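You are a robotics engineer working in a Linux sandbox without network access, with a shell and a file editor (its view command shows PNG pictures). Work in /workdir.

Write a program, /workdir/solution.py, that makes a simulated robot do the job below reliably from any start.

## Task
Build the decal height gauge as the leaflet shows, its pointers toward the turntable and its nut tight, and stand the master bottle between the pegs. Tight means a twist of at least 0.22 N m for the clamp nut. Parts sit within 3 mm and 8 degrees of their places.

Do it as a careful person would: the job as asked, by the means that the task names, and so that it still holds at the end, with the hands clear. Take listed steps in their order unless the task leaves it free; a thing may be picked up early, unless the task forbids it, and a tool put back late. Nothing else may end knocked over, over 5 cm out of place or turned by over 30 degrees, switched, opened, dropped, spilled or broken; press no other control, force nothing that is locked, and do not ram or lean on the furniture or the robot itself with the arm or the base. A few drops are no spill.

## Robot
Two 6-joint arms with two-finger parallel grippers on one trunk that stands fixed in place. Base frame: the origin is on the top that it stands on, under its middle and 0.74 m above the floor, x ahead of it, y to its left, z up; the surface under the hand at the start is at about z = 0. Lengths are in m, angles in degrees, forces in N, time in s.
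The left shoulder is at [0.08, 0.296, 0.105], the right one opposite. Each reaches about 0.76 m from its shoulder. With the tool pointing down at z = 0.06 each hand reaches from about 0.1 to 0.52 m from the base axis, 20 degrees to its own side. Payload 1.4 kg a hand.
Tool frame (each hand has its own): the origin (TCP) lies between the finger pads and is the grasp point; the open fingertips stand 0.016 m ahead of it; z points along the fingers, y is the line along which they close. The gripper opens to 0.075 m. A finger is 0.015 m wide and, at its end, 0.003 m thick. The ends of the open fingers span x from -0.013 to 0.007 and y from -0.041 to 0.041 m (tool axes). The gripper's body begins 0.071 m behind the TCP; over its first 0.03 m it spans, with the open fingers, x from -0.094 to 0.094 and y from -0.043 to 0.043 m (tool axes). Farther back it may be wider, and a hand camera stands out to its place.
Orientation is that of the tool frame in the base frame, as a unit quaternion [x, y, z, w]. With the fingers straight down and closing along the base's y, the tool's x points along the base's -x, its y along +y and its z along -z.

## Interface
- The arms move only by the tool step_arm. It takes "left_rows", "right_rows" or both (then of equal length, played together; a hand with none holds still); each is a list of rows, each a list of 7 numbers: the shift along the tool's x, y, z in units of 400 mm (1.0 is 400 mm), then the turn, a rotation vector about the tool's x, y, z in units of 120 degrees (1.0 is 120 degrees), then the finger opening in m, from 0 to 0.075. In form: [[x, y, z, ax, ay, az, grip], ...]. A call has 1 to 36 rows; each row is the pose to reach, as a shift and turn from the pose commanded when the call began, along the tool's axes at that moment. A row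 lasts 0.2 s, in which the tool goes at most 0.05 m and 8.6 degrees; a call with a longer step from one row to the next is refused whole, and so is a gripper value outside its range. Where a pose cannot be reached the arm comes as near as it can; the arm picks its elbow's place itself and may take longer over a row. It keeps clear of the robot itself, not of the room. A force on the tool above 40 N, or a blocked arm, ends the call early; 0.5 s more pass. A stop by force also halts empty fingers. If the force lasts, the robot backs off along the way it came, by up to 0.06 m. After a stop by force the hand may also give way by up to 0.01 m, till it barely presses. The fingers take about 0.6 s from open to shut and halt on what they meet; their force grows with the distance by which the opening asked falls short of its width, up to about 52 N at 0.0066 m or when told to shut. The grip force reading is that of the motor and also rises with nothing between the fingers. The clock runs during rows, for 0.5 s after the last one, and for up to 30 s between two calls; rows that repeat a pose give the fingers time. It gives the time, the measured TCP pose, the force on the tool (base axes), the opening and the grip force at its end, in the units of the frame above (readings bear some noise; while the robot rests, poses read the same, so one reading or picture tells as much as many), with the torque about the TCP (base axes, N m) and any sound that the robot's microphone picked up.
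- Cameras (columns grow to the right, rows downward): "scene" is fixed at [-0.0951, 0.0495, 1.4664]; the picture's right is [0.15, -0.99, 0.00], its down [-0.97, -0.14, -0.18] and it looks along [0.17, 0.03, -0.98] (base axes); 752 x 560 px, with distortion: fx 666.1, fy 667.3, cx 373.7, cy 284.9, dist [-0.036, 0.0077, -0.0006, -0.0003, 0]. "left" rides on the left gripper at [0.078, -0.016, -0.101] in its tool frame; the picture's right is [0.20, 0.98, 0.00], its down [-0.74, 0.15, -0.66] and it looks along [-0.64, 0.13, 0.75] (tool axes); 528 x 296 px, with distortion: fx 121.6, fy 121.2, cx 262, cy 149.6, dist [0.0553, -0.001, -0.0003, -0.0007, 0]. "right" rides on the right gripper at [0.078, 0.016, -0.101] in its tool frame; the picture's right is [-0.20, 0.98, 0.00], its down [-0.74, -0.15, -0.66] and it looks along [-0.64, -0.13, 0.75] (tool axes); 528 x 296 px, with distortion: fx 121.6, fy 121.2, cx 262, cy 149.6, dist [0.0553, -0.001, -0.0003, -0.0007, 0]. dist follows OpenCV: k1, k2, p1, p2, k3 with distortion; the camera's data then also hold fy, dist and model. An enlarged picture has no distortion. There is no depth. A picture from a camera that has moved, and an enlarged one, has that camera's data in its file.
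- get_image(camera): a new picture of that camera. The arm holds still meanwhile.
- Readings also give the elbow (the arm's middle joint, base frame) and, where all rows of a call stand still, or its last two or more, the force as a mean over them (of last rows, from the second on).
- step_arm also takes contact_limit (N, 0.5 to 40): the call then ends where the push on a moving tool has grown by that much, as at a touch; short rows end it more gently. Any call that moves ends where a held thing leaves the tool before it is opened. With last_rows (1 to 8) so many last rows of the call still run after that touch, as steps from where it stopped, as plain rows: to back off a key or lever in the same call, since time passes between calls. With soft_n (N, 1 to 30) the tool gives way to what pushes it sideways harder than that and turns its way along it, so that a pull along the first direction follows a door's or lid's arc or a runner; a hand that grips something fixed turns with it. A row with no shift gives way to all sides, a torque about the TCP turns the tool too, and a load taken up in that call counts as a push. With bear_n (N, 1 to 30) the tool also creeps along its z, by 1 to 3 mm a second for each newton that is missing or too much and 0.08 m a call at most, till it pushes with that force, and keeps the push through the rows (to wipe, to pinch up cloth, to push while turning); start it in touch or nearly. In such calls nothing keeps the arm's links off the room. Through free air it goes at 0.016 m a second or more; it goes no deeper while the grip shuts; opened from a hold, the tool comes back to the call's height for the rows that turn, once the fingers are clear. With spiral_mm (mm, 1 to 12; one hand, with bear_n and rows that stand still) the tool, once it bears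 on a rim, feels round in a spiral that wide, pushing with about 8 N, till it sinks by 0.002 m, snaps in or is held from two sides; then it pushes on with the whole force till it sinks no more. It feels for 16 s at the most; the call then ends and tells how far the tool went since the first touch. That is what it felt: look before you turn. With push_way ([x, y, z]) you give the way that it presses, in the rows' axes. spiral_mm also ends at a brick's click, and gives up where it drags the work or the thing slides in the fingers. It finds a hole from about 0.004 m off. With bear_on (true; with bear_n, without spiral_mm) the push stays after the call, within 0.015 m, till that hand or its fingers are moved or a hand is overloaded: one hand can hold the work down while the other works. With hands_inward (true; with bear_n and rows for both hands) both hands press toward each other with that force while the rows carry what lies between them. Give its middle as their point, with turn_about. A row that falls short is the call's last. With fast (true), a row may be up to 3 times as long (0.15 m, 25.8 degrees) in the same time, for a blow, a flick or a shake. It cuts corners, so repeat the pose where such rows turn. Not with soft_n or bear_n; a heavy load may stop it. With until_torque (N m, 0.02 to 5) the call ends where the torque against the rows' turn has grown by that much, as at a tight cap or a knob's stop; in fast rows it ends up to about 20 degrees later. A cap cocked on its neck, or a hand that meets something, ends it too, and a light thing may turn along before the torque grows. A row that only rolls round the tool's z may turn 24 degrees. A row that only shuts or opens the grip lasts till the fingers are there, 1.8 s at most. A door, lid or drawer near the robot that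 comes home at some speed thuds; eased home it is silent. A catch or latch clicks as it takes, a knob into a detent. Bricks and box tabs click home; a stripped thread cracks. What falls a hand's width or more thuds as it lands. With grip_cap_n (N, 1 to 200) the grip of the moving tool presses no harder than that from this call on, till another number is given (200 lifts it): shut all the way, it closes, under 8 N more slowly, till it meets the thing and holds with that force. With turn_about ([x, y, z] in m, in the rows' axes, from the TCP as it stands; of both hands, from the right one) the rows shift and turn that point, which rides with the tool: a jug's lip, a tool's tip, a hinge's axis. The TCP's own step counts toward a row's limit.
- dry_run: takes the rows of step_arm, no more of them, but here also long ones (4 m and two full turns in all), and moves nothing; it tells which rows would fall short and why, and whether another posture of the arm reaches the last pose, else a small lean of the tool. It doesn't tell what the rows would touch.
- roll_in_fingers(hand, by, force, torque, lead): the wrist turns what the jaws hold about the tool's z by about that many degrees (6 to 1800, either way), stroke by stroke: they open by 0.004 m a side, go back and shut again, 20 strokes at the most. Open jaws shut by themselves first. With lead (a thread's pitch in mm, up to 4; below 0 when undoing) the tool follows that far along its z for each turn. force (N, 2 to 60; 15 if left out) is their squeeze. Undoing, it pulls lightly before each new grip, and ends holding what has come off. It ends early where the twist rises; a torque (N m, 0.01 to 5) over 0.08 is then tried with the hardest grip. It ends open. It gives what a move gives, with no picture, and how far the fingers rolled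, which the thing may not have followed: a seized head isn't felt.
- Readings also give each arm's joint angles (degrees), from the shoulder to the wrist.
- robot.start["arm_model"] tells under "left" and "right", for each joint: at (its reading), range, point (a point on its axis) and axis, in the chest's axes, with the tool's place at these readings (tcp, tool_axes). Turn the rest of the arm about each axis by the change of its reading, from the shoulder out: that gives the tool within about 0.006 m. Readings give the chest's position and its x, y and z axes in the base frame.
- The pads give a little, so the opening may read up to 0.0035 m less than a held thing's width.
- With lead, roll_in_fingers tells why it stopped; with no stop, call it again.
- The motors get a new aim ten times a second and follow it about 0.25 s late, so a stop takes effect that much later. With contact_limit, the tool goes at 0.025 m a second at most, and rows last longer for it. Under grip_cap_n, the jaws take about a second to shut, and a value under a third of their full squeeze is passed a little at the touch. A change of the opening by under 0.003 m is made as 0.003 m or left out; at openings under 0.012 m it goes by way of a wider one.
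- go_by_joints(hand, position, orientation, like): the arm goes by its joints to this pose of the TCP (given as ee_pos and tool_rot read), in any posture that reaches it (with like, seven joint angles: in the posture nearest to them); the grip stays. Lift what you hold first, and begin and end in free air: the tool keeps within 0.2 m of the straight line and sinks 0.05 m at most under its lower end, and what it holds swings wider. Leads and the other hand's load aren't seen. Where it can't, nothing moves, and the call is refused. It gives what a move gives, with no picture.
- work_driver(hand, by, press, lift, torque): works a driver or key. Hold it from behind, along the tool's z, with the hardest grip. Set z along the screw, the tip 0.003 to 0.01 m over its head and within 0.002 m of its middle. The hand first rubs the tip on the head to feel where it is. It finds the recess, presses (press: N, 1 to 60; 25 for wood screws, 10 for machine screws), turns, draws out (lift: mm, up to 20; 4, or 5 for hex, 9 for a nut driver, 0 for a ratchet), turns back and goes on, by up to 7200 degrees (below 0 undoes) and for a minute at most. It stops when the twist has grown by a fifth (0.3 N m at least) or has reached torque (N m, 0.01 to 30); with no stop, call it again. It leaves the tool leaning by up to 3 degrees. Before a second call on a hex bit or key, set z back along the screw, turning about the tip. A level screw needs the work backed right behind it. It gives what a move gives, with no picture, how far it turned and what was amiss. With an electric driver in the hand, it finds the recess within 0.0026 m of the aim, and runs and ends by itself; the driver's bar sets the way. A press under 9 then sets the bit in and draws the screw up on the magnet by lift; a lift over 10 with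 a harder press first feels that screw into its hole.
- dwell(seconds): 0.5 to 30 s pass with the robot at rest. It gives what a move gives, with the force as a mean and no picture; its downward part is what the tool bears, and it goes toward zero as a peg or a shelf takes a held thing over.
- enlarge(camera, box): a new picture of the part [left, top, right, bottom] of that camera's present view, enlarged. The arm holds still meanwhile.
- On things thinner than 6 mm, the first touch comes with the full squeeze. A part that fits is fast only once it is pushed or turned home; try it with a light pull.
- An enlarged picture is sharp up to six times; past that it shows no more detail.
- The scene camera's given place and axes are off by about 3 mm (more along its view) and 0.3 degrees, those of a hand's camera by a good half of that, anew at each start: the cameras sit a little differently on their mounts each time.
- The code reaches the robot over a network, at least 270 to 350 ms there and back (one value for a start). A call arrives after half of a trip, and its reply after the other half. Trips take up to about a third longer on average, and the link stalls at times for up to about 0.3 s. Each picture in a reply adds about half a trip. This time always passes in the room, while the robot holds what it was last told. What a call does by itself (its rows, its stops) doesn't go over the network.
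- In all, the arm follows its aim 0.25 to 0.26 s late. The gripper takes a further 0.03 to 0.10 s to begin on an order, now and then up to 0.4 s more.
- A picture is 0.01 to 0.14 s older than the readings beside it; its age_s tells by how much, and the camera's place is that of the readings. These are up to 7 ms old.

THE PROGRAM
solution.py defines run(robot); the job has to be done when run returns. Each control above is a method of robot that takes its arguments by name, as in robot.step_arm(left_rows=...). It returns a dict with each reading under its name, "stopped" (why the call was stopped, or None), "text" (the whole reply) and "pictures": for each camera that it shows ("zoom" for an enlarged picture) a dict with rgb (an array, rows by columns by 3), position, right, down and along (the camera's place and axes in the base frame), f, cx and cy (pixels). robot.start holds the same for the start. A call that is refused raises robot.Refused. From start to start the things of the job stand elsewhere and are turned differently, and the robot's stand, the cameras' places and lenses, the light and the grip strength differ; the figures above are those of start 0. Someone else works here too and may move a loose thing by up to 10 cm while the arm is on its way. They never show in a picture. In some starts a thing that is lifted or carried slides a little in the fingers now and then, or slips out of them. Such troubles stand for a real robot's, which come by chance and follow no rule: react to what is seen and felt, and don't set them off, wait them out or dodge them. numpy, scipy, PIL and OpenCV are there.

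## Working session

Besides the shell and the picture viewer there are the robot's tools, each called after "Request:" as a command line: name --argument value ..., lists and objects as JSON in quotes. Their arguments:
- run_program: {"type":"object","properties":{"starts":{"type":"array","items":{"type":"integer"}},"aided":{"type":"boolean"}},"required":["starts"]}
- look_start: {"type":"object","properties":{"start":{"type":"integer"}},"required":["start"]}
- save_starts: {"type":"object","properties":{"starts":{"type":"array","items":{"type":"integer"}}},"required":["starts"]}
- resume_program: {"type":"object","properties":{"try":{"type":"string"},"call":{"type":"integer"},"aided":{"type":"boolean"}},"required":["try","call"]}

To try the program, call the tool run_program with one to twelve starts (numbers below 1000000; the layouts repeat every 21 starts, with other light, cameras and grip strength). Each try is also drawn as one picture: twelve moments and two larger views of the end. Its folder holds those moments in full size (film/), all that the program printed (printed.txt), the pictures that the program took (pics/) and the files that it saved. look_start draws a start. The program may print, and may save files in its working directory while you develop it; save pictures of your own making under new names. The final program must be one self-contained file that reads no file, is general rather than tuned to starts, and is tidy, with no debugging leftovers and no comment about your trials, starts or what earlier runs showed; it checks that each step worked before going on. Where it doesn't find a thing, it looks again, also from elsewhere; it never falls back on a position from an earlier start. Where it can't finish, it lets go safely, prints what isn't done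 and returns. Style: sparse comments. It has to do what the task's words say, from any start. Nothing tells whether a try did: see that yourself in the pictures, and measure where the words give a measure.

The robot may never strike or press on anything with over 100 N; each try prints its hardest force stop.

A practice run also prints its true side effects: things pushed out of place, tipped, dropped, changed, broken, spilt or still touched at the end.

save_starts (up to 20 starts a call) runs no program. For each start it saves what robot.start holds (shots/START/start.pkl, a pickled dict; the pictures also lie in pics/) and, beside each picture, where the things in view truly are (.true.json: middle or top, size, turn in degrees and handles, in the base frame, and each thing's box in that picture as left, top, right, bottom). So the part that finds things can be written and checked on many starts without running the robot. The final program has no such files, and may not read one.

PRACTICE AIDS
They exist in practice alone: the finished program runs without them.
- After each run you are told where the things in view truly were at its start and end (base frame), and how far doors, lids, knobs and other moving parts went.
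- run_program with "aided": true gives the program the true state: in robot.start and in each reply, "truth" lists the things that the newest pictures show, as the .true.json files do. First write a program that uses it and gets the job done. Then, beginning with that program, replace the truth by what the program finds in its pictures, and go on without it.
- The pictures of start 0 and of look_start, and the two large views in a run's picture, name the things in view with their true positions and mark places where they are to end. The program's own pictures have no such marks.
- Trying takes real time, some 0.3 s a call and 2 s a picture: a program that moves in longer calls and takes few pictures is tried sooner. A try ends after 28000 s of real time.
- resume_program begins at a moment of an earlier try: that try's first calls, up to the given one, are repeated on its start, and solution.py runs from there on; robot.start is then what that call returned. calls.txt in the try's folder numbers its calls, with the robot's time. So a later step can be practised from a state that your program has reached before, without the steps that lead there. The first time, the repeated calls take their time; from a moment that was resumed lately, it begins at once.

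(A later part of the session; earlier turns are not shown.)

Request:
run_program --starts '[3024,3025,3026,3027,3028,3029,3030,3031,3032,3033,3040,3041]'

```text
start 3024: the program ran to its end; ended at 1479 s after 613 calls; force stops 0; side effects: none; picture: runs/055_start3024/film.png
truly, at the start (base frame, m): bronze bush middle [0.125, 0.001, 0.011], turned -69.0 degrees; thrust bearing middle [0.291, 0.355, 0.006], turned -179.0 degrees; turntable cross middle [0.193, 0.535, 0.007], turned -11.0 degrees; centring peg middle [0.38, 0.553, 0.017], turned -90.0 degrees; centring peg middle [0.38, 0.508, 0.017], turned -90.0 degrees; centring peg middle [0.38, 0.463, 0.017], turned -90.0 degrees; centring peg middle [0.385, 0.382, 0.014], turned 50.0 degrees; square column middle [0.446, 0.103, 0.103], turned -75.0 degrees; yellow spacer middle [0.14, 0.136, 0.008], turned -124.0 degrees; yellow pointer middle [0.29, -0.053, 0.006], turned -169.0 degrees; green spacer middle [0.415, 0.219, 0.014], turned -153.0 degrees; green pointer middle [0.397, -0.197, 0.006], turned -147.0 degrees; orange spacer middle [0.031, -0.16, 0.023], turned 29.0 degrees; orange pointer middle [0.284, 0.026, 0.006], turned -168.0 degrees; purple spacer middle [0.473, -0.038, 0.01], turned 8.0 degrees; purple pointer middle [0.404, -0.103, 0.006], turned -180.0 degrees
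truly, at the end (base frame, m): thrust bearing middle [0.294, 0.22, 0.018], turned 151.0 degrees; turntable cross middle [0.295, 0.22, 0.03], turned -89.0 degrees; centring peg middle [0.264, 0.25, 0.039], turned -136.0 degrees; centring peg middle [0.325, 0.251, 0.039], turned -134.0 degrees; centring peg middle [0.325, 0.19, 0.039], turned -136.0 degrees; centring peg middle [0.265, 0.19, 0.039], turned -55.0 degrees; square column middle [0.295, 0.112, 0.116], turned -89.0 degrees; yellow pointer middle [0.295, 0.136, 0.059], turned -90.0 degrees; green spacer middle [0.295, 0.112, 0.079], turned -152.0 degrees; green pointer middle [0.295, 0.136, 0.099], turned -89.0 degrees; orange spacer middle [0.295, 0.112, 0.128], turned 47.0 degrees; orange pointer middle [0.295, 0.137, 0.156], turned -91.0 degrees; purple spacer middle [0.295, 0.112, 0.172], turned 20.0 degrees; purple pointer middle [0.296, 0.137, 0.188], turned -93.0 degrees; thick washer middle [0.295, 0.112, 0.198], turned 110.0 degrees; master bottle middle [0.295, 0.22, 0.141], turned -115.0 degrees
nut tightened; the motors read 0.55 N m
done

start 3025: the program ran to its end; ended at 701 s after 610 calls; force stops 0; side effects: none; picture: runs/055_start3025/film.png
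truly, at the start (base frame, m): bronze bush middle [0.297, 0.68, 0.011], turned 120.0 degrees; thrust bearing middle [0.314, 0.411, 0.006], turned -20.0 degrees; turntable cross middle [0.084, 0.478, 0.007], turned 120.0 degrees; centring peg middle [0.334, 0.645, 0.014], turned -82.0 degrees; centring peg middle [0.38, 0.558, 0.017], turned -90.0 degrees; centring peg middle [0.38, 0.513, 0.017], turned -90.0 degrees; centring peg middle [0.38, 0.468, 0.017], turned -90.0 degrees; square column middle [0.319, -0.187, 0.103], turned 83.0 degrees; yellow spacer middle [0.419, 0.18, 0.008], turned 5.0 degrees; yellow pointer middle [0.266, -0.016, 0.006], turned -173.0 degrees; green spacer middle [0.377, -0.196, 0.014], turned 34.0 degrees; green pointer middle [0.363, -0.121, 0.006], turned 179.0 degrees; orange spacer middle [0.158, 0.092, 0.023], turned 17.0 degrees; orange pointer middle [0.268, 0.046, 0.006], turned -161.0 degrees; purple spacer middle [0.468, -0.155, 0.01], turned -17.0 degrees; purple pointer middle [0.373, -0.061, 0.006], turned -166.0 degrees
truly, at the end (base frame, m): bronze bush middle [0.295, 0.27, 0.023], turned 60.0 degrees; thrust bearing middle [0.316, 0.324, 0.018], turned -34.0 degrees; turntable cross middle [0.084, 0.478, 0.007], turned 120.0 degrees; centring peg middle [0.334, 0.645, 0.014], turned -82.0 degrees; centring peg middle [0.38, 0.558, 0.017], turned -90.0 degrees; centring peg middle [0.38, 0.513, 0.017], turned -90.0 degrees; centring peg middle [0.38, 0.468, 0.017], turned -90.0 degrees; square column middle [0.319, -0.187, 0.103], turned 83.0 degrees; yellow spacer middle [0.419, 0.18, 0.008], turned 5.0 degrees; yellow pointer middle [0.266, -0.016, 0.006], turned -173.0 degrees; green pointer middle [0.363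, -0.121, 0.006], turned 179.0 degrees; orange spacer middle [0.158, 0.092, 0.023], turned 17.0 degrees; orange pointer middle [0.268, 0.046, 0.006], turned -161.0 degrees; purple spacer middle [0.468, -0.155, 0.01], turned -17.0 degrees; purple pointer middle [0.373, -0.061, 0.006], turned -166.0 degrees; thick washer middle [0.442, 0.308, 0.005], turned -70.0 degrees
the left arm was stopped on its way
the bearing is not on its seat
the bearing is nowhere to be seen
not done: bearing, cross, peg 1, peg 2, peg 3, peg 4, column, yellow spacer, yellow pointer, green spacer, green pointer, orange spacer, orange pointer, purple spacer, purple pointer, washer, nut, bottle, tightening the nut

start 3026: the program ran to its end; ended at 1827 s after 742 calls; force stops 0; side effects: none; picture: runs/055_start3026/film.png
truly, at the start (base frame, m): bronze bush middle [0.516, 0.138, 0.011], turned 173.0 degrees; thrust bearing middle [0.482, 0.391, 0.006], turned -72.0 degrees; turntable cross middle [0.769, 0.151, 0.007], turned 67.0 degrees; centring peg middle [0.695, 0.369, 0.017], turned -135.0 degrees; centring peg middle [0.663, 0.338, 0.017], turned -135.0 degrees; centring peg middle [0.631, 0.306, 0.017], turned -135.0 degrees; centring peg middle [0.599, 0.274, 0.017], turned -135.0 degrees; square column middle [0.28, -0.181, 0.103], turned -100.0 degrees; yellow spacer middle [0.264, 0.087, 0.008], turned -137.0 degrees; yellow pointer middle [0.193, 0.011, 0.006], turned 123.0 degrees; green spacer middle [0.215, -0.194, 0.014], turned 134.0 degrees; green pointer middle [0.076, -0.13, 0.006], turned 139.0 degrees; orange spacer middle [0.075, 0.059, 0.023], turned 147.0 degrees; orange pointer middle [0.263, 0.018, 0.006], turned 133.0 degrees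; purple spacer middle [0.462, 0.015, 0.01], turned 120.0 degrees; purple pointer middle [0.126, -0.044, 0.006], turned 169.0 degrees
truly, at the end (base frame, m): bronze bush middle [0.4, 0.194, 0.023], turned -170.0 degrees; thrust bearing middle [0.4, 0.194, 0.018], turned -102.0 degrees; centring peg middle [0.401, 0.236, 0.039], turned -149.0 degrees; centring peg middle [0.401, 0.151, 0.039], turned -165.0 degrees; centring peg middle [0.444, 0.194, 0.039], turned -150.0 degrees; square column middle [0.323, 0.118, 0.116], turned -44.0 degrees; yellow pointer middle [0.341, 0.135, 0.059], turned -135.0 degrees; green pointer middle [0.34, 0.136, 0.099], turned -134.0 degrees; orange spacer middle [0.324, 0.117, 0.128], turned -107.0 degrees; orange pointer middle [0.34, 0.135, 0.156], turned -135.0 degrees; purple spacer middle [0.323, 0.118, 0.172], turned 118.0 degrees; purple pointer middle [0.341, 0.134, 0.188], turned -138.0 degrees; thick washer middle [0.323, 0.118, 0.198], turned 173.0 degrees; master bottle middle [0.401, 0.194, 0.141], turned 130.0 degrees; clamp nut middle [0.323, 0.118, 0.213], turned -159.0 degrees; gauge leaflet middle [0.508, -0.169, 0.133], turned -135.0 degrees
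nut tightened; the motors read 0.56 N m
done

start 3027: the simulator could not run this start; take another

start 3028: the program ran to its end; ended at 1731 s after 693 calls; force stops 0; side effects: none; picture: runs/055_start3028/film.png
truly, at the start (base frame, m): bronze bush middle [0.624, 0.581, 0.011], turned -112.0 degrees; thrust bearing middle [0.295, 0.327, 0.006], turned 177.0 degrees; turntable cross middle [0.408, 0.433, 0.007], turned -102.0 degrees; centring peg middle [0.672, 0.519, 0.014], turned -95.0 degrees; centring peg middle [0.663, 0.338, 0.017], turned -135.0 degrees; centring peg middle [0.631, 0.306, 0.017], turned -135.0 degrees; centring peg middle [0.599, 0.274, 0.017], turned -135.0 degrees; square column middle [0.482, 0.058, 0.103], turned -125.0 degrees; yellow spacer middle [0.104, 0.12, 0.008], turned -88.0 degrees; yellow pointer middle [0.212, -0.014, 0.006], turned 136.0 degrees; green spacer middle [0.353, -0.128, 0.014], turned 37.0 degrees; green pointer middle [0.072, -0.109, 0.006], turned 134.0 degrees; orange spacer middle [0.325, 0.244, 0.023], turned 113.0 degrees; orange pointer middle [0.219, 0.132, 0.006], turned 115.0 degrees; purple spacer middle [0.446, 0.005, 0.01], turned 71.0 degrees; purple pointer middle [0.267, 0.0, 0.006], turned 133.0 degrees
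truly, at the end (base frame, m): bronze bush middle [0.399, 0.194, 0.023], turned -156.0 degrees; thrust bearing middle [0.399, 0.195, 0.018], turned 147.0 degrees; turntable cross middle [0.399, 0.194, 0.03], turned -136.0 degrees; centring peg middle [0.399, 0.237, 0.039], turned -151.0 degrees; centring peg middle [0.398, 0.151, 0.039], turned -151.0 degrees; centring peg middle [0.441, 0.194, 0.039], turned -151.0 degrees; square column middle [0.323, 0.118, 0.116], turned -134.0 degrees; yellow pointer middle [0.34, 0.136, 0.059], turned -134.0 degrees; green pointer middle [0.34, 0.135, 0.099], turned -134.0 degrees; orange spacer middle [0.323, 0.119, 0.128], turned 98.0 degrees; orange pointer middle [0.341, 0.136, 0.156], turned -135.0 degrees; purple spacer middle [0.323, 0.118, 0.172], turned 66.0 degrees; purple pointer middle [0.341, 0.135, 0.188], turned -138.0 degrees; thick washer middle [0.323, 0.118, 0.198], turned -126.0 degrees; master bottle middle [0.399, 0.193, 0.141], turned -159.0 degrees; clamp nut middle [0.323, 0.118, 0.213], turned -152.0 degrees
nut tightened; the motors read 0.60 N m
done

start 3029: the program ran to its end; ended at 2129 s after 780 calls; force stops 0; side effects: none; picture: runs/055_start3029/film.png
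truly, at the start (base frame, m): bronze bush middle [0.316, -0.159, 0.011], turned 151.0 degrees; thrust bearing middle [0.0, -0.138, 0.006], turned -12.0 degrees; turntable cross middle [0.126, -0.13, 0.007], turned -123.0 degrees; centring peg middle [-0.003, 0.08, 0.017], turned 0.0 degrees; centring peg middle [0.042, 0.08, 0.017], turned 0.0 degrees; centring peg middle [0.087, 0.08, 0.017], turned 0.0 degrees; centring peg middle [0.177, -0.007, 0.014], turned 147.0 degrees; square column middle [0.542, -0.159, 0.103], turned -89.0 degrees; yellow spacer middle [0.422, 0.125, 0.008], turned 145.0 degrees; yellow pointer middle [0.608, 0.036, 0.006], turned -91.0 degrees; green spacer middle [0.381, -0.211, 0.014], turned 9.0 degrees; green pointer middle [0.72, 0.128, 0.006], turned -95.0 degrees; orange spacer middle [0.65, 0.196, 0.023], turned 58.0 degrees; orange pointer middle [0.525, -0.078, 0.006], turned -82.0 degrees; purple spacer middle [0.592, -0.207, 0.01], turned 126.0 degrees; purple pointer middle [0.694, -0.079, 0.006], turned -69.0 degrees
truly, at the end (base frame, m): turntable cross middle [0.33, -0.004, 0.03], turned -1.0 degrees; centring peg middle [0.361, 0.026, 0.039], turned -62.0 degrees; centring peg middle [0.359, -0.035, 0.039], turned 15.0 degrees; centring peg middle [0.299, -0.033, 0.039], turned 31.0 degrees; centring peg middle [0.3, 0.027, 0.039], turned 162.0 degrees; square column middle [0.438, -0.005, 0.116], turned -89.0 degrees; yellow spacer middle [0.438, -0.005, 0.045], turned 157.0 degrees; yellow pointer middle [0.413, -0.006, 0.059], turned 0.0 degrees; green spacer middle [0.437, -0.005, 0.079], turned 40.0 degrees; green pointer middle [0.413, -0.006, 0.099], turned 1.0 degrees; orange spacer middle [0.438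, -0.005, 0.128], turned 29.0 degrees; orange pointer middle [0.413, -0.005, 0.156], turned -1.0 degrees; purple spacer middle [0.438, -0.005, 0.172], turned 135.0 degrees; purple pointer middle [0.413, -0.004, 0.188], turned -3.0 degrees; thick washer middle [0.438, -0.005, 0.198], turned 174.0 degrees; master bottle middle [0.329, -0.004, 0.141], turned 87.0 degrees
no free way for the left arm
nut tightened; the motors read 0.58 N m
done

start 3030: the program ran to its end; ended at 1748 s after 705 calls; force stops 0; side effects: none; picture: runs/055_start3030/film.png
truly, at the start (base frame, m): bronze bush middle [0.291, 0.256, 0.011], turned -42.0 degrees; thrust bearing middle [0.762, 0.505, 0.006], turned -115.0 degrees; turntable cross middle [0.745, 0.197, 0.007], turned 76.0 degrees; centring peg middle [0.695, 0.369, 0.017], turned -135.0 degrees; centring peg middle [0.663, 0.338, 0.017], turned -135.0 degrees; centring peg middle [0.631, 0.306, 0.017], turned -135.0 degrees; centring peg middle [0.561, 0.263, 0.014], turned 71.0 degrees; square column middle [0.267, -0.161, 0.103], turned 140.0 degrees; yellow spacer middle [0.445, 0.01, 0.008], turned 118.0 degrees; yellow pointer middle [0.176, 0.013, 0.006], turned 136.0 degrees; green spacer middle [0.271, -0.028, 0.014], turned 43.0 degrees; green pointer middle [0.093, -0.102, 0.006], turned 108.0 degrees; orange spacer middle [0.02, -0.142, 0.023], turned -88.0 degrees; orange pointer middle [0.196, 0.113, 0.006], turned 112.0 degrees; purple spacer middle [0.063, 0.127, 0.01], turned 81.0 degrees; purple pointer middle [0.152, -0.047, 0.006], turned -63.0 degrees
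truly, at the end (base frame, m): bronze bush middle [0.399, 0.195, 0.023], turned -28.0 degrees; turntable cross middle [0.399, 0.195, 0.03], turned 45.0 degrees; centring peg middle [0.399, 0.238, 0.039], turned -166.0 degrees; centring peg middle [0.355, 0.195, 0.039], turned -149.0 degrees; centring peg middle [0.399, 0.152, 0.039], turned -150.0 degrees; centring peg middle [0.442, 0.194, 0.039], turned 44.0 degrees; square column middle [0.323, 0.118, 0.116], turned 136.0 degrees; yellow spacer middle [0.323, 0.118, 0.045], turned 106.0 degrees; yellow pointer middle [0.34, 0.136, 0.059], turned -134.0 degrees; green spacer middle [0.324, 0.119, 0.079], turned 79.0 degrees; green pointer middle [0.34, 0.135, 0.099], turned -134.0 degrees; orange spacer middle [0.323, 0.118, 0.128], turned 2.0 degrees; orange pointer middle [0.34, 0.135, 0.156], turned -135.0 degrees; purple pointer middle [0.341, 0.135, 0.188], turned -138.0 degrees; thick washer middle [0.323, 0.118, 0.198], turned 96.0 degrees; master bottle middle [0.398, 0.196, 0.141], turned 87.0 degrees
the hand met something beside the peg 1
nut tightened; the motors read 0.55 N m
done

start 3031: the program ran to its end; ended at 1601 s after 661 calls; force stops 0; side effects: none; picture: runs/055_start3031/film.png
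truly, at the start (base frame, m): bronze bush middle [0.1, 0.157, 0.011], turned 96.0 degrees; thrust bearing middle [0.13, 0.009, 0.006], turned 124.0 degrees; turntable cross middle [0.265, 0.054, 0.007], turned -167.0 degrees; centring peg middle [0.384, 0.238, 0.014], turned 14.0 degrees; centring peg middle [0.38, 0.158, 0.017], turned -90.0 degrees; centring peg middle [0.38, 0.113, 0.017], turned -90.0 degrees; centring peg middle [0.38, 0.068, 0.017], turned -90.0 degrees; square column middle [0.435, -0.212, 0.103], turned 124.0 degrees; yellow spacer middle [0.128, -0.145, 0.008], turned -106.0 degrees; yellow pointer middle [0.27, -0.408, 0.006], turned 166.0 degrees; green spacer middle [0.351, -0.514, 0.014], turned 23.0 degrees; green pointer middle [0.261, -0.549, 0.006], turned 162.0 degrees; orange spacer middle [0.464, -0.485, 0.023], turned -12.0 degrees; orange pointer middle [0.33, -0.319, 0.006], turned 172.0 degrees; purple spacer middle [0.422, -0.103, 0.01], turned -130.0 degrees; purple pointer middle [0.241, -0.478, 0.006], turned 169.0 degrees
truly, at the end (base frame, m): turntable cross middle [0.295, -0.13, 0.03], turned -179.0 degrees; centring peg middle [0.324, -0.099, 0.039], turned 31.0 degrees; centring peg middle [0.264, -0.1, 0.039], turned -119.0 degrees; centring peg middle [0.265, -0.161, 0.039], turned -119.0 degrees; centring peg middle [0.325, -0.16, 0.039], turned -118.0 degrees; square column middle [0.295, -0.238, 0.116], turned 92.0 degrees; yellow pointer middle [0.295, -0.213, 0.059], turned -90.0 degrees; green spacer middle [0.295, -0.239, 0.079], turned 56.0 degrees; green pointer middle [0.295, -0.213, 0.099], turned -90.0 degrees; orange spacer middle [0.296, -0.237, 0.128], turned 33.0 degrees; orange pointer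 middle [0.295, -0.213, 0.156], turned -90.0 degrees; purple spacer middle [0.295, -0.238, 0.172], turned -131.0 degrees; purple pointer middle [0.296, -0.213, 0.188], turned -93.0 degrees; thick washer middle [0.295, -0.238, 0.198], turned 106.0 degrees; master bottle middle [0.294, -0.13, 0.141], turned 19.0 degrees; clamp nut middle [0.295, -0.238, 0.213], turned -138.0 degrees
nut tightened; the motors read 0.55 N m
done

start 3032: the simulator could not run this start; take another

start 3033: the program ran to its end; ended at 1597 s after 632 calls; force stops 0; side effects: none; picture: runs/055_start3033/film.png
truly, at the start (base frame, m): bronze bush middle [0.196, 0.597, 0.011], turned 132.0 degrees; thrust bearing middle [0.592, 0.352, 0.006], turned 83.0 degrees; turntable cross middle [0.099, 0.588, 0.007], turned -172.0 degrees; centring peg middle [0.291, 0.612, 0.014], turned -37.0 degrees; centring peg middle [0.38, 0.558, 0.017], turned -90.0 degrees; centring peg middle [0.38, 0.513, 0.017], turned -90.0 degrees; centring peg middle [0.38, 0.468, 0.017], turned -90.0 degrees; square column middle [0.38, 0.124, 0.103], turned -106.0 degrees; yellow spacer middle [0.2, -0.113, 0.008], turned 29.0 degrees; yellow pointer middle [0.345, -0.008, 0.006], turned 169.0 degrees; green spacer middle [0.139, 0.2, 0.014], turned -125.0 degrees; green pointer middle [0.45, -0.093, 0.006], turned 179.0 degrees; orange spacer middle [0.208, 0.024, 0.023], turned -108.0 degrees; orange pointer middle [0.293, 0.058, 0.006], turned 164.0 degrees; purple spacer middle [0.318, -0.166, 0.01], turned -139.0 degrees; purple pointer middle [0.287, -0.081, 0.006], turned -168.0 degrees
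truly, at the end (base frame, m): bronze bush middle [0.295, 0.27, 0.023], turned 73.0 degrees; turntable cross middle [0.296, 0.27, 0.03], turned 88.0 degrees; centring peg middle [0.327, 0.299, 0.039], turned -98.0 degrees; centring peg middle [0.265, 0.24, 0.039], turned -149.0 degrees; centring peg middle [0.325, 0.239, 0.039], turned -136.0 degrees; centring peg middle [0.266, 0.302, 0.039], turned -124.0 degrees; square column middle [0.295, 0.162, 0.116], turned -89.0 degrees; yellow pointer middle [0.295, 0.186, 0.059], turned -89.0 degrees; green spacer middle [0.295, 0.163, 0.079], turned 147.0 degrees; green pointer middle [0.294, 0.187, 0.099], turned -89.0 degrees; orange spacer middle [0.295, 0.162, 0.128], turned -76.0 degrees; orange pointer middle [0.295, 0.187, 0.156], turned -90.0 degrees; purple spacer middle [0.296, 0.162, 0.172], turned -109.0 degrees; purple pointer middle [0.296, 0.187, 0.188], turned -92.0 degrees; thick washer middle [0.295, 0.162, 0.198], turned 27.0 degrees; master bottle middle [0.295, 0.27, 0.141], turned -86.0 degrees
nut tightened; the motors read 0.53 N m
done

start 3040: the program ran to its end; ended at 1615 s after 647 calls; force stops 0; side effects: none; picture: runs/055_start3040/film.png
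truly, at the start (base frame, m): bronze bush middle [0.293, 0.141, 0.011], turned -34.0 degrees; thrust bearing middle [0.503, 0.08, 0.006], turned 96.0 degrees; turntable cross middle [0.199, 0.121, 0.007], turned -68.0 degrees; centring peg middle [0.414, 0.263, 0.014], turned -72.0 degrees; centring peg middle [0.38, 0.158, 0.017], turned -90.0 degrees; centring peg middle [0.38, 0.113, 0.017], turned -90.0 degrees; centring peg middle [0.38, 0.068, 0.017], turned -90.0 degrees; square column middle [0.231, -0.383, 0.103], turned -23.0 degrees; yellow spacer middle [0.136, -0.497, 0.008], turned -68.0 degrees; yellow pointer middle [0.317, -0.416, 0.006], turned -174.0 degrees; green spacer middle [0.289, -0.329, 0.014], turned 162.0 degrees; green pointer middle [0.29, -0.575, 0.006], turned 16.0 degrees; orange spacer middle [0.119, -0.17, 0.023], turned -168.0 degrees; orange pointer middle [0.43, -0.244, 0.006], turned -173.0 degrees; purple spacer middle [0.366, -0.515, 0.01], turned 104.0 degrees; purple pointer middle [0.292, -0.498, 0.006], turned -157.0 degrees
truly, at the end (base frame, m): thrust bearing middle [0.296, -0.13, 0.018], turned 66.0 degrees; turntable cross middle [0.295, -0.131, 0.03], turned -179.0 degrees; centring peg middle [0.325, -0.1, 0.039], turned -130.0 degrees; centring peg middle [0.265, -0.101, 0.039], turned -119.0 degrees; centring peg middle [0.266, -0.162, 0.039], turned -121.0 degrees; centring peg middle [0.326, -0.161, 0.039], turned -106.0 degrees; square column middle [0.295, -0.238, 0.116], turned 1.0 degrees; yellow pointer middle [0.295, -0.214, 0.059], turned -89.0 degrees; green spacer middle [0.295, -0.238, 0.079], turned 148.0 degrees; green pointer middle [0.295, -0.214, 0.099], turned -89.0 degrees; orange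 spacer middle [0.295, -0.239, 0.128], turned -106.0 degrees; orange pointer middle [0.295, -0.214, 0.156], turned -91.0 degrees; purple spacer middle [0.295, -0.238, 0.172], turned 148.0 degrees; purple pointer middle [0.296, -0.214, 0.188], turned -93.0 degrees; thick washer middle [0.295, -0.238, 0.198], turned -64.0 degrees; master bottle middle [0.296, -0.131, 0.141], turned 72.0 degrees
nut tightened; the motors read 0.61 N m
done

start 3041: the simulator could not run this start; take another
```

```bash
cd /workdir; sed -n 1,30p src/e_sight.py; grep -n "def search" -A62 src/e_sight.py; grep -n "def track(" -B1 -A50 src/e_sight.py; sed -n 278,300p src/e_sight.py; awk '$2>130 && $2<290' runs/055_start3025/calls.txt | tr '\n' ';'
```

```text
from d_model import *
# ---
STACK = [f'{colour} {part}' for colour in SPACERS for part in ('spacer', 'pointer')]
PEGS = [f'peg {k + 1}' for k in range(4)]
ORDER = ['bush', 'bearing', 'cross', *PEGS, 'column', *STACK, 'washer', 'nut', 'bottle']
FIXTURES = ['plate', 'leaflet', 'rack', 'holder']
STORES = {'rack': KINDS['peg'], 'holder': KINDS['column']}
SEEN = 0.42
BENCH = np.array([(-0.6, -0.44), (0.61, 0.37)])  # Its top, seen from the plate that is screwed to it.


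Sighting = namedtuple('Sighting', 'score pose fit')


class Sight:
    """Finds things in pictures and keeps track of them."""

    def __init__(self, robot, make_arm):
        self.robot, self.belief, self.dice = robot, Belief(), np.random.default_rng(0)
        self.arms = [make_arm(self.belief, hand, robot) for hand in SIDE]
        self.scene = Camera(self.belief, 'scene', None, robot.start['pictures']['scene'], np.eye(4),
                            spread((3, 3, 6), 0.3))
        self.things = {name: Thing(self.belief, name, name.rstrip(' 1234')) for name in FIXTURES + ORDER}
        self.plate = self.things['plate']

    def known(self):
        return [thing for thing in self.things.values() if thing.known]

    def screens(self, view, but=None, posed=None):
        shapes = [(thing.kind.shape, thing.pose) for thing in self.known() if thing is not but and not thing.misses]
241:    def search(self, view, thing, rests, near=(0.2, 0), reach=0.85):
242-        screens = self.screens(view, thing)
243-        guesses = [guess for rest in rests for guess in self.guesses(view, thing, rest, screens, near, reach)]
244-        judged = [self.judge(view, thing, T, screens) for score, T in sorted(guesses, key=lambda pair: -pair[0])[:12]]
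245-        return max(judged, key=lambda sighting: sighting.score, default=Sighting(0.0, None, None))
246-
247-    def settle(self, thing, T, mm):
248-        """Takes a thing as resting loose at that pose, to within so many millimetres."""
249-        tilt = 0.15 if abs(T[2, 2]) > 0.99 else 1.0
250-        yaw = mm / 2 if thing.kind.folds or abs(T[2, 2]) < 0.9 else 0
251-        thing.attach(None, T, spread((mm, mm, 0.3 + tilt / 2), (tilt, tilt, yaw)), apply(T, thing.kind.shape.middle))
252-        thing.known, thing.placed, thing.misses, thing.witness = True, False, 0, None
253-        thing.play = spread((4, 4, 1), (0, 0, 6 * bool(yaw)))
254-
255-    def way_round(self, view, T):
256-        """The plate's outline fits both ways round. 1 if its spindle and socket bear a pose out, -1 if its half turn."""
257-        C, screens = np.diag(np.square(spread(1.5, 0.5))), self.screens(view, self.plate)
258-        fits = [self.measure(view, POSTS, T @ spin(turn), C, screens) for turn in (0, math.pi)]
259-        same, turned = ((found.score - 0.35) * found.share if found else 0.0 for found in fits)
260-        return np.sign(same - turned) * (abs(same - turned) > 0.2 and max(same, turned) > 0.02)
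261-
262-    def find(self, view, thing, lying, near=(0.2, 0), reach=0.85):
263-        """Searches a view for a thing and takes it in; tells how clearly it shows."""
264-        best = self.search(view, thing, thing.kind.rests[:1], near, reach)
265-        if lying and best.score < 0.6 and thing.kind.rests[1:]:
266-            other = self.search(view, thing, thing.kind.rests[1:], near, reach)
267-            best = other if other.score > max(best.score + 0.08, lying) else best
268-        way = best.score > 0.48 and (thing is not self.plate or self.way_round(view, best.pose @ twist(best.fit.motion)))
269-        if not way:
270-            return 0.0
271-        self.settle(thing, best.pose, 30)
272-        self.belief.update(*self.expect(view, thing.kind.shape, *thing.locate()), best.fit)
273-        if way < 0:
274-            thing.rest = thing.rest @ spin(math.pi)
275-        for other in self.known() if thing.name in FIXTURES else ():
276-            if other.name in ORDER and other.parent is None and clearance(other.middle, thing.pose, thing.kind.solids) < 0.01:
277-                other.known = False
278-        return best.score
279-
280-
281-def ground(near, reach, cell, height):
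282-    return np.stack(np.meshgrid(*[c + np.arange(-r, r, cell) for c, r in zip(near, reach)], [height]), -1)[:, :, 0]
74-
75:    def track(self, view, thing, nudged=False):
76-        """Corrects the belief by what the view shows of a thing. True if seen, False if it should be and is not."""
77-        shape, (T, S) = thing.kind.shape, thing.locate()
78-        X = apply(inv(view.camera.pose) @ T, shape.skin)
79-        if not view.shows(X).any() or shape.radius * view.f / norm(X.mean(0)) < 9:
80-            return None
81-        screens, (A, C) = self.screens(view, thing), self.expect(view, shape, T, S)
82-        found = self.measure(view, shape, T, C, screens)
83-        if nudged and found:
84-            wide = C + (A[:, thing.part] * np.square(thing.play)) @ A[:, thing.part].T
85-            other = self.measure(view, shape, T, wide, screens)
86-            if other and other.score > SEEN and evidence(other, wide) > evidence(other, C) + 2:
87-                near, far = (one.score - self.spill(view, thing.kind, T @ twist(one.motion)) for one in (found, other))
88-                if far > near - 0.01:
89-                    thing.loosen(thing.play)
90-                    found, C = other, wide
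91-        view.cache[thing.name] = found
92-        if found is None or (found.share < 0.25 and found.count < 50):
93-            return None
94-        if found.score < SEEN:
95-            return False if found.share > 0.7 and found.score < (0.36 if nudged else 0.3) else None
96-        if thing.name == 'leaflet':
97-            C = C + np.diag(np.square(spread(3, 1)))
98-        self.belief.update(A, C, found)
99-        thing.misses = 0
100-        return True
101-
102-    def track_fingers(self, view, arm):
103-        for shape, T in arm.finger_poses():
104-            A, C = self.expect(view, shape, T, arm.fingers.locate()[1])
105-            C += np.diag(np.square(spread((0.3, 0.5, 0.3), 0.4)))
106-            found = self.measure(view, shape, T, C, self.screens(view, shape))
107-            view.cache[shape] = found
108-            if found and found.score > 0.3:
109-                self.belief.update(A, C, found)
110-
111-    def register(self, view, arm):
112-        """Corrects an arm whose camera is degrees off, too far for single things to be tracked."""
113-        view, (eye, S) = view.shrunk(view.f / 240), view.camera.locate()
114-        things = [thing for thing in self.known() if not thing.misses and thing is not arm.load]
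115-        poses = inv(eye) @ np.array([thing.pose for thing in things])
116-        patches = Patches(view, [(Outline(view, thing.kind.shape, T, self.screens(view, thing)), T)
117-                                 for thing, T in zip(things, poses)])
118-        if len(patches.X) < 3:
119-            return
120-        A = screw(inv(eye)) @ (self.plate.locate()[1] - S)
121-        C = A @ self.belief.P @ A.T
122-        wide = C + (A[:, arm.zeros] * np.square(arm.ZEROS)) @ A[:, arm.zeros].T
123-        (motion, score), (other, wide_score) = patches.best(C, self.dice), patches.best(wide, self.dice)
124-        gains = np.bincount(patches.owners, patches.scores(other) - patches.scores(motion), len(things))
125-        gains = np.minimum(gains, [99 if thing.name in ('plate', 'rack', 'holder') else 2.5 for thing in things])
        return best.score


def ground(near, reach, cell, height):
    return np.stack(np.meshgrid(*[c + np.arange(-r, r, cell) for c, r in zip(near, reach)], [height]), -1)[:, :, 0]
83 130.2 s enlarge;84 130.6 s enlarge;85 131.1 s enlarge;86 131.6 s enlarge;87 132.3 s enlarge;88 132.8 s enlarge;89 133.3 s enlarge;90 133.8 s enlarge;91 134.3 s enlarge;92 134.8 s enlarge;93 135.3 s enlarge;94 135.8 s enlarge;95 136.2 s enlarge;96 137.8 s enlarge;97 138.5 s enlarge;98 139.1 s enlarge;99 145.4 s step_arm;100 149.8 s step_arm;101 150.2 s enlarge;102 150.9 s enlarge;103 156.0 s step_arm;104 156.4 s enlarge;105 160.1 s step_arm;106 164.2 s step_arm;107 165.6 s step_arm;108 170.2 s step_arm;109 174.7 s step_arm;110 175.1 s enlarge;111 180.3 s step_arm;112 180.8 s enlarge;113 184.6 s step_arm;114 188.2 s step_arm;115 189.4 s step_arm;116 189.7 s enlarge;117 192.5 s step_arm;118 192.8 s enlarge;119 193.5 s enlarge;120 194.1 s enlarge;121 194.7 s enlarge;122 198.8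 s step_arm;123 199.1 s enlarge;124 200.1 s enlarge;125 204.8 s step_arm;126 205.2 s enlarge;127 208.9 s step_arm;128 210.3 s step_arm;129 214.7 s step_arm;130 216.9 s step_arm;131 218.5 s step_arm;132 218.9 s enlarge;133 219.5 s enlarge;134 220.2 s enlarge;135 221.4 s enlarge;136 222.4 s enlarge;137 223.8 s enlarge;138 224.4 s enlarge;139 230.8 s step_arm;140 231.9 s go_by_joints;141 236.7 s step_arm;142 237.7 s go_by_joints;143 238.0 s enlarge;144 238.5 s enlarge;145 239.0 s enlarge;146 239.5 s enlarge;147 240.0 s enlarge;148 240.5 s enlarge;149 241.0 s enlarge;150 241.5 s enlarge;151 242.1 s enlarge;152 244.3 s enlarge;153 244.7 s enlarge;154 245.2 s enlarge;155 245.7 s enlarge;156 246.2 s enlarge;157 246.7 s enlarge;158 247.2 s enlarge;159 247.6 s enlarge;160 248.1 s enlarge;161 249.6 s enlarge;162 250.1 s enlarge;163 250.6 s enlarge;164 251.1 s enlarge;165 251.5 s enlarge;166 252.0 s enlarge;167 252.5 s enlarge;168 253.0 s enlarge;169 253.4 s enlarge;170 261.3 s step_arm;171 268.5 s step_arm;172 274.9 s step_arm;173 275.3 s enlarge;174 275.8 s enlarge;175 276.3 s enlarge;176 276.8 s enlarge;177 277.3 s enlarge;178 277.8 s enlarge;179 278.2 s enlarge;180 278.8 s enlarge;181 279.2 s enlarge;182 281.2 s enlarge;183 281.8 s enlarge;184 282.2 s enlarge;185 282.7 s enlarge;186 283.2 s enlarge;187 283.7 s enlarge;188 284.2 s enlarge;189 284.7 s enlarge;190 285.1 s enlarge;191 286.9 s enlarge;192 287.4 s enlarge;193 287.9 s enlarge;194 288.4 s enlarge;195 288.9 s enlarge;196 289.4 s enlarge;197 289.8 s enlarge;
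```

View /workdir/runs/055_start3025/film.png

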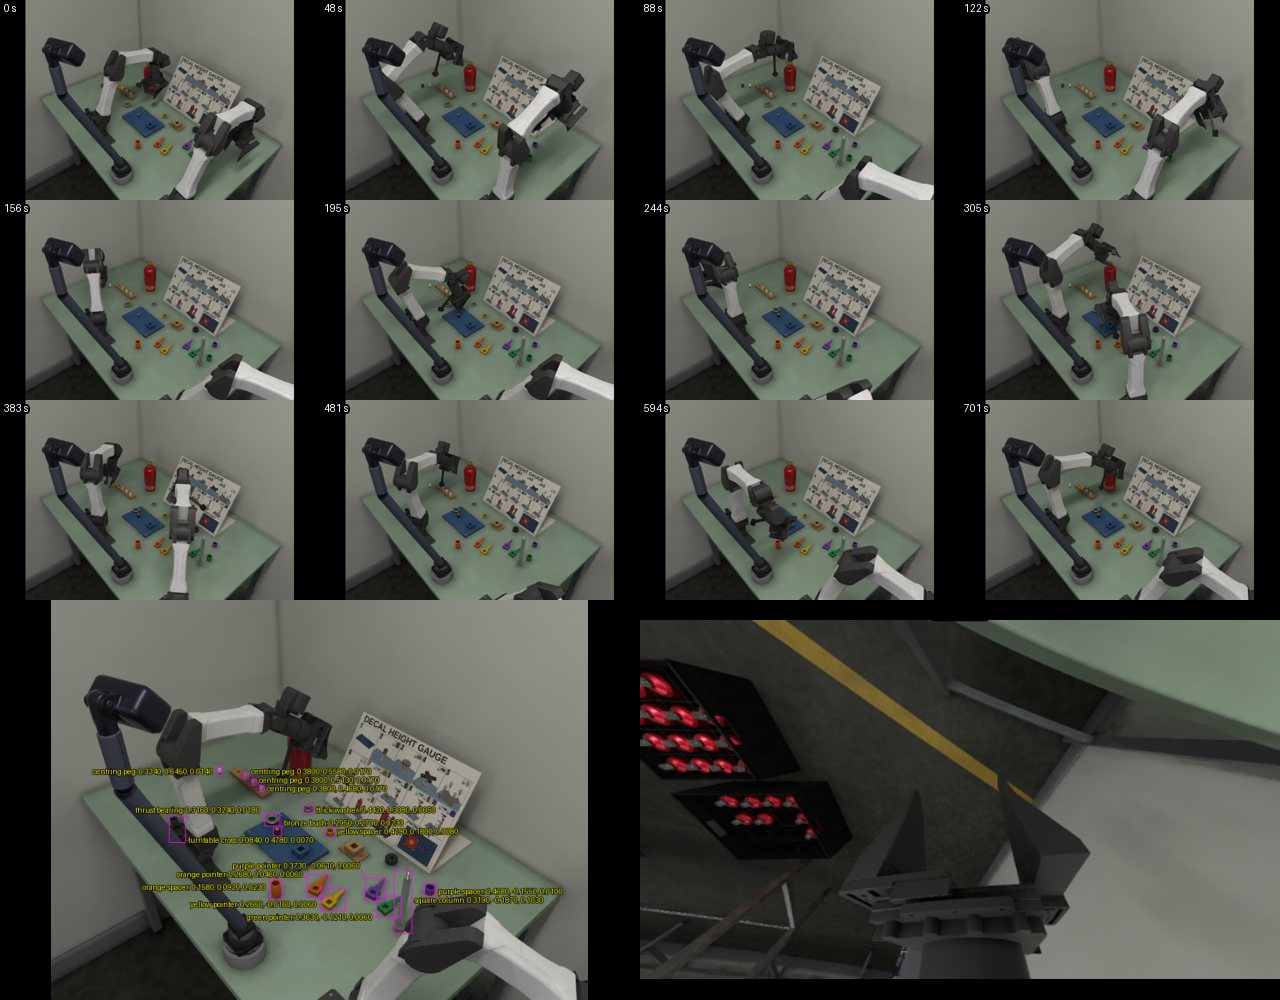

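```bash
cd /workdir; sed -n 28,73p src/e_sight.py; sed -n 126,240p src/e_sight.py; sed -n 110,115p src/b_shapes.py; grep -n "def spill" -A22 src/*.py | head -40
```

```text
    def screens(self, view, but=None, posed=None):
        shapes = [(thing.kind.shape, thing.pose) for thing in self.known() if thing is not but and not thing.misses]
        balls = [POST]
        for arm in self.arms:
            own = arm.camera is view.camera
            shapes += [pair for pair in arm.finger_poses() if pair[0] is not but or not own] + [(PALM, arm.pose)] * own
            balls.append(np.c_[arm.balls(arm.frames), arm.radii - 0.017 * own][(arm.ball_links < 5) | (not own)])
        balls, eye = np.concatenate(balls), inv(view.camera.pose)
        return Screens([(shape, eye @ T) for shape, T in shapes], apply(eye, balls[:, :3]), balls[:, 3])

    def photo(self, camera, box):
        picture = self.robot.enlarge(camera=camera.name, box=[float(edge) for edge in box])['pictures']['zoom']
        return View(camera, picture['rgb'], picture['f'], (picture['cx'], picture['cy']))

    def panorama(self, camera):
        tile = camera.size / 2.6
        corners = [(camera.size - tile) * [i, j] / 2 for j in range(3) for i in range(3)]
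        return stitch([self.photo(camera, [*corner, *corner + tile]) for corner in corners])

    def expect(self, view, shape, T, S):
        """How the corrections move a shape in the view, and the covariance of what a fit of it will find."""
        eye, S_eye = view.camera.locate()
        A, T = screw(inv(T)) @ (S - S_eye), inv(eye) @ T
        ray = apply(T, shape.middle)
        pixel = norm(ray) / view.f
        flaw = (0.25 * pixel + 0.18 * MM) / shape.radius
        noise = np.diag(np.square(spread(0.08 + 0.15 * pixel / MM, 0.05 + 1.3 * flaw / DEG)))
        noise[:3, :3] += np.outer(*[ray @ T[:3, :3] * (flaw + 0.0005)] * 2)
        about = screw(pose(p=shape.middle))
        return A, A @ self.belief.P @ A.T + about @ noise @ about.T

    @staticmethod
    def measure(view, shape, T, C, screens):
        T = inv(view.camera.pose) @ T
        sway = 3 * math.sqrt(np.trace(C[:3, :3])) + 3 * shape.radius * math.sqrt(np.trace(C[3:, 3:]))
        return fit(view.part(apply(T, shape.middle), 1.3 * shape.radius + sway), shape, T, C, screens)

    @staticmethod
    def spill(view, kind, T):
        """What a pose loses in score for the thing's hue showing just outside its outline."""
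        if COLOURS[kind.colour][0] is None or view.camera.bench is None:
            return 0.0
        T = inv(view.camera.pose) @ T
        rays = view.rays(around(view, kind.shape, T, *Outline(view, kind.shape, T).project(T)[:2]))
        return likeness(view.logs_at(rays[None]) - view.camera.bench, kind.colour).mean() / 2 if len(rays) else 0.0
        if min(wide_score - score, gains.sum()) > 6:
            self.belief.loosen(arm.zeros, arm.ZEROS)
            motion, C = other, wide
        if np.trace(C[3:, 3:]) > DEG ** 2:
            self.belief.update(A, C, Fit(motion, patches.information, patches.information @ motion, 1, 1, 1))

    def track_all(self, view, focus=()):
        """Tracks all that the view shows; tells for each thing in focus whether it was seen."""
        if view.camera.parent and view.f < 2.9 * view.camera.focal[0] and self.plate.known:
            self.register(view, view.camera.parent)
        for thing in sorted(self.known(), key=lambda thing: (thing is not self.plate, -thing.kind.shape.radius)):
            seen = None if thing in focus or thing.misses else self.track(view, thing)
            ray = thing.middle - view.camera.pose[:3, 3]
            if seen is False and thing.witness is not None:
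                thing.refuted.append(thing.middle)
                thing.known = False
            elif seen is False and thing.name in ORDER and thing.parent is None:
                thing.misses = int(view.camera is self.scene or norm(ray) < 0.2)
            elif seen and thing.witness is not None and norm(np.cross(thing.middle - thing.witness, ray)) > 0.1 * norm(ray):
                thing.witness = None
        return [self.track(view, thing, True) for thing in focus]

    def on_bench(self, points, border=0.0):
        if not self.plate.known:
            return np.ones(points.shape[:-1], bool)
        xy = apply(inv(self.plate.pose), points)[..., :2]
        return ((xy > BENCH[0] + border) & (xy < BENCH[1] - border)).all(-1)

    def learn_bench(self, view):
        """Takes the commonest colour of the top ahead of the robot as the camera's colour of the bench."""
        points = ground((0.28, 0), (0.26, 0.5), 0.015, 0).reshape(-1, 3)
        X = apply(inv(view.camera.pose), points[self.on_bench(points, 0.03)])
        X = X[view.shows(X)]
        X = X[~self.screens(view).hide(X)] if len(X) else X
        if len(X) > 150:
            logs = view.logs_at(X[None])[0]
            tints = logs[:, ::2] - logs[:, 1:2]
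            alike = norm(tints[::8, None] - tints) < 0.03
            greenish = (tints[::8] < 0.02).all(1) & (logs[::8, 1] > np.percentile(logs[:, 1], 90) - 0.7)
            view.camera.bench = np.median(logs[alike[(alike.sum(1) * greenish).argmax()]], 0)

    def floor_under(self, thing, rest, point):
        """The height at which a thing rests that stands or lies there; the rack has holes for the pegs."""
        for name, height in (('rack', 3 * MM if thing.name in PEGS and rest[2, 2] > 0.9 else 14 * MM), ('plate', 12 * MM)):
            under = self.things[name]
            if under.known and clearance(point * [1, 1, 0] + [0, 0, MM], under.pose, under.kind.solids) < 0:
                return height
        return 0.0

    def crowded(self, thing, T):
        """Whether the thing would stand within another one."""
        shape = thing.kind.shape
        points = apply(T, shape.middle + 0.8 * (shape.skin - shape.middle))
        return any((clearance(points, other.pose, other.kind.solids) < -MM).mean() > 0.12 for other in self.known()
                   if other is not thing and not other.misses and STORES.get(other.name) is not thing.kind)

    def seeds(self, view, thing, height, screens, near, reach):
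        """Places at that height where a patch of the thing's colour shows."""
        size = thing.kind.spot_size
        points = ground(near, (reach + size,) * 2, size / 5, height)
        X = apply(inv(view.camera.pose), points)
        image = likeness(view.logs_at(X) - view.camera.bench, thing.kind.colour) * view.shows(X)
        image = cv2.GaussianBlur(image, (0, 0), 2.8)
        beside = [cv2.warpAffine(image, np.c_[np.eye(2), 11 * turns(2, k * math.pi / 4)[:2, 0]], image.shape[::-1],
                                 borderMode=cv2.BORDER_REPLICATE) for k in range(8)]
        patches = image - np.sort(beside, 0)[-3]
        peaks = (patches > 0.1) & (patches >= cv2.dilate(patches, np.ones((9, 9))))
        points, X, patches = points[peaks], X[peaks], patches[peaks]
        free = self.on_bench(points, -0.01 - 0.2 * height) & (size * view.f > 7 * norm(X))
        free[free] = ~screens.hide(X[free])
        for other in self.known():
            if other is not thing and other.name in ORDER and not other.misses:
                free &= clearance(points, other.pose, other.kind.solids) > 0
        return points[free][np.argsort(-patches[free])]

    def guesses(self, view, thing, rest, screens, near, reach):
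        kind, eye = thing.kind, view.camera.pose
        middle = apply(rest, kind.spot if rest[2, 2] > 0.9 else kind.shape.middle)
        folds = kind.folds if abs(rest[2, 2]) > 0.9 else 1
        corners = apply(rest, kind.shape.a) - middle
        span = norm(corners[:, :2]).max()
        for point in self.seeds(view, thing, middle[2], screens, near, reach)[:12 if folds == 1 else 32]:
            X, slack = apply(inv(eye), point), max(0.6 * kind.spot_size, min(0.6 * span, 0.05))
            part = view.part(X, 1.1 * norm(corners).max() + slack, 400)
            scale = part.f / norm(X)
            count = math.ceil(min(span * scale * 1.2, 90) / folds) if folds else 1
            tries = []
            for yaw in np.arange(count) / count * 2 * math.pi / max(folds, 1):
                stand = spin(yaw) @ shift(*-middle) @ rest
                score, moved_by = slide_fit(part, kind, inv(eye) @ shift(*point) @ stand, int(slack * scale + 4))
                tries.append((score, yaw, tuple(moved_by), stand))
            for score, yaw, moved_by, stand in sorted(tries, reverse=True)[:3]:
                ray = eye[:3, :3] @ part.rays(part.pixels(X) + moved_by)
                height = middle[2] + self.floor_under(thing, rest, point)
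                yield score, shift(*eye[:3, 3] + ray * (height - eye[2, 3]) / ray[2]) @ stand

    def judge(self, view, thing, T, screens, stuck=False):
        """How well a thing at about that pose explains the view, that pose, and its fit."""
        shape, (eye, S) = thing.kind.shape, view.camera.locate()
        middle, skew = apply(T, shape.middle), math.sqrt(np.trace(S[3:] @ self.belief.P @ S[3:].T) / 3)
        C = np.diag(np.square(spread((1, 1, 2), 5) if stuck else spread((3, 3, 0.1), (skew / DEG, skew / DEG, 5))))
        C[:3, :3] += np.outer(*[skew * (middle - eye[:3, 3])] * 2)
        about = screw(inv(T) @ shift(*middle))
        part = view.part(apply(inv(eye), middle), 1.3 * shape.radius + 0.012, 500)
        found = fit(part, shape, inv(eye) @ T, about @ C @ about.T, screens)
        if found is None or found.share < 0.4 or sum(norm(middle - place) < 0.015 for place in thing.refuted) > 1:
            return Sighting(0.0, T, found)
        fitted = T @ twist(found.motion)
        skin = facing(shape, inv(eye) @ fitted)
        skin = skin[view.shows(skin) & ~screens.hide(skin)]
        if len(skin) < 8 or (self.crowded(thing, fitted) and not stuck) or not self.on_bench(middle, -0.01):
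            return Sighting(0.0, T, found)
        colour = likeness(view.logs_at(skin[None]) - view.camera.bench, thing.kind.colour).mean()
        return Sighting(found.score * min(1.0, 0.4 + colour) * min(1.0, 0.45 + 0.65 * found.share) * (colour > 0.25), T, found)

def make_kinds():
    slab = loft([[(x * (110 - cut), y * (70 - cut), z) for x, y in ((-1, -1), (1, -1), (1, 1), (-1, 1))]
                 for cut, z in ((0, 0.6), (0, 11.2), (0.8, 12))])
    screw_head = lathe([(0, 0), (4.6, 0), (4.6, 0.3), (0, 0.31)], 16)
    plate = Shape(slab, moved(lathe([(0, 0), (6, 0), (6, 32.4), (4.4, 34), (0, 34)], 24), shift(SPINDLE)),
                  moved(tube(18, 8.3, -2, 32, 0, 1.2, 4), shift(SOCKET)),
src/e_sight.py:67:    def spill(view, kind, T):
src/e_sight.py-68-        """What a pose loses in score for the thing's hue showing just outside its outline."""
src/e_sight.py-69-        if COLOURS[kind.colour][0] is None or view.camera.bench is None:
src/e_sight.py-70-            return 0.0
src/e_sight.py-71-        T = inv(view.camera.pose) @ T
src/e_sight.py-72-        rays = view.rays(around(view, kind.shape, T, *Outline(view, kind.shape, T).project(T)[:2]))
src/e_sight.py-73-        return likeness(view.logs_at(rays[None]) - view.camera.bench, kind.colour).mean() / 2 if len(rays) else 0.0
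src/e_sight.py-74-
src/e_sight.py-75-    def track(self, view, thing, nudged=False):
src/e_sight.py-76-        """Corrects the belief by what the view shows of a thing. True if seen, False if it should be and is not."""
src/e_sight.py-77-        shape, (T, S) = thing.kind.shape, thing.locate()
src/e_sight.py-78-        X = apply(inv(view.camera.pose) @ T, shape.skin)
src/e_sight.py-79-        if not view.shows(X).any() or shape.radius * view.f / norm(X.mean(0)) < 9:
src/e_sight.py-80-            return None
src/e_sight.py-81-        screens, (A, C) = self.screens(view, thing), self.expect(view, shape, T, S)
src/e_sight.py-82-        found = self.measure(view, shape, T, C, screens)
src/e_sight.py-83-        if nudged and found:
src/e_sight.py-84-            wide = C + (A[:, thing.part] * np.square(thing.play)) @ A[:, thing.part].T
src/e_sight.py-85-            other = self.measure(view, shape, T, wide, screens)
src/e_sight.py-86-            if other and other.score > SEEN and evidence(other, wide) > evidence(other, C) + 2:
src/e_sight.py-87-                near, far = (one.score - self.spill(view, thing.kind, T @ twist(one.motion)) for one in (found, other))
src/e_sight.py-88-                if far > near - 0.01:
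src/e_sight.py-89-                    thing.loosen(thing.play)
```

Request:
save_starts --starts '[3025]'

```text
shots/3025: start.pkl, pics/000_scene.true.json, pics/000_right.true.json, pics/000_left.true.json
```

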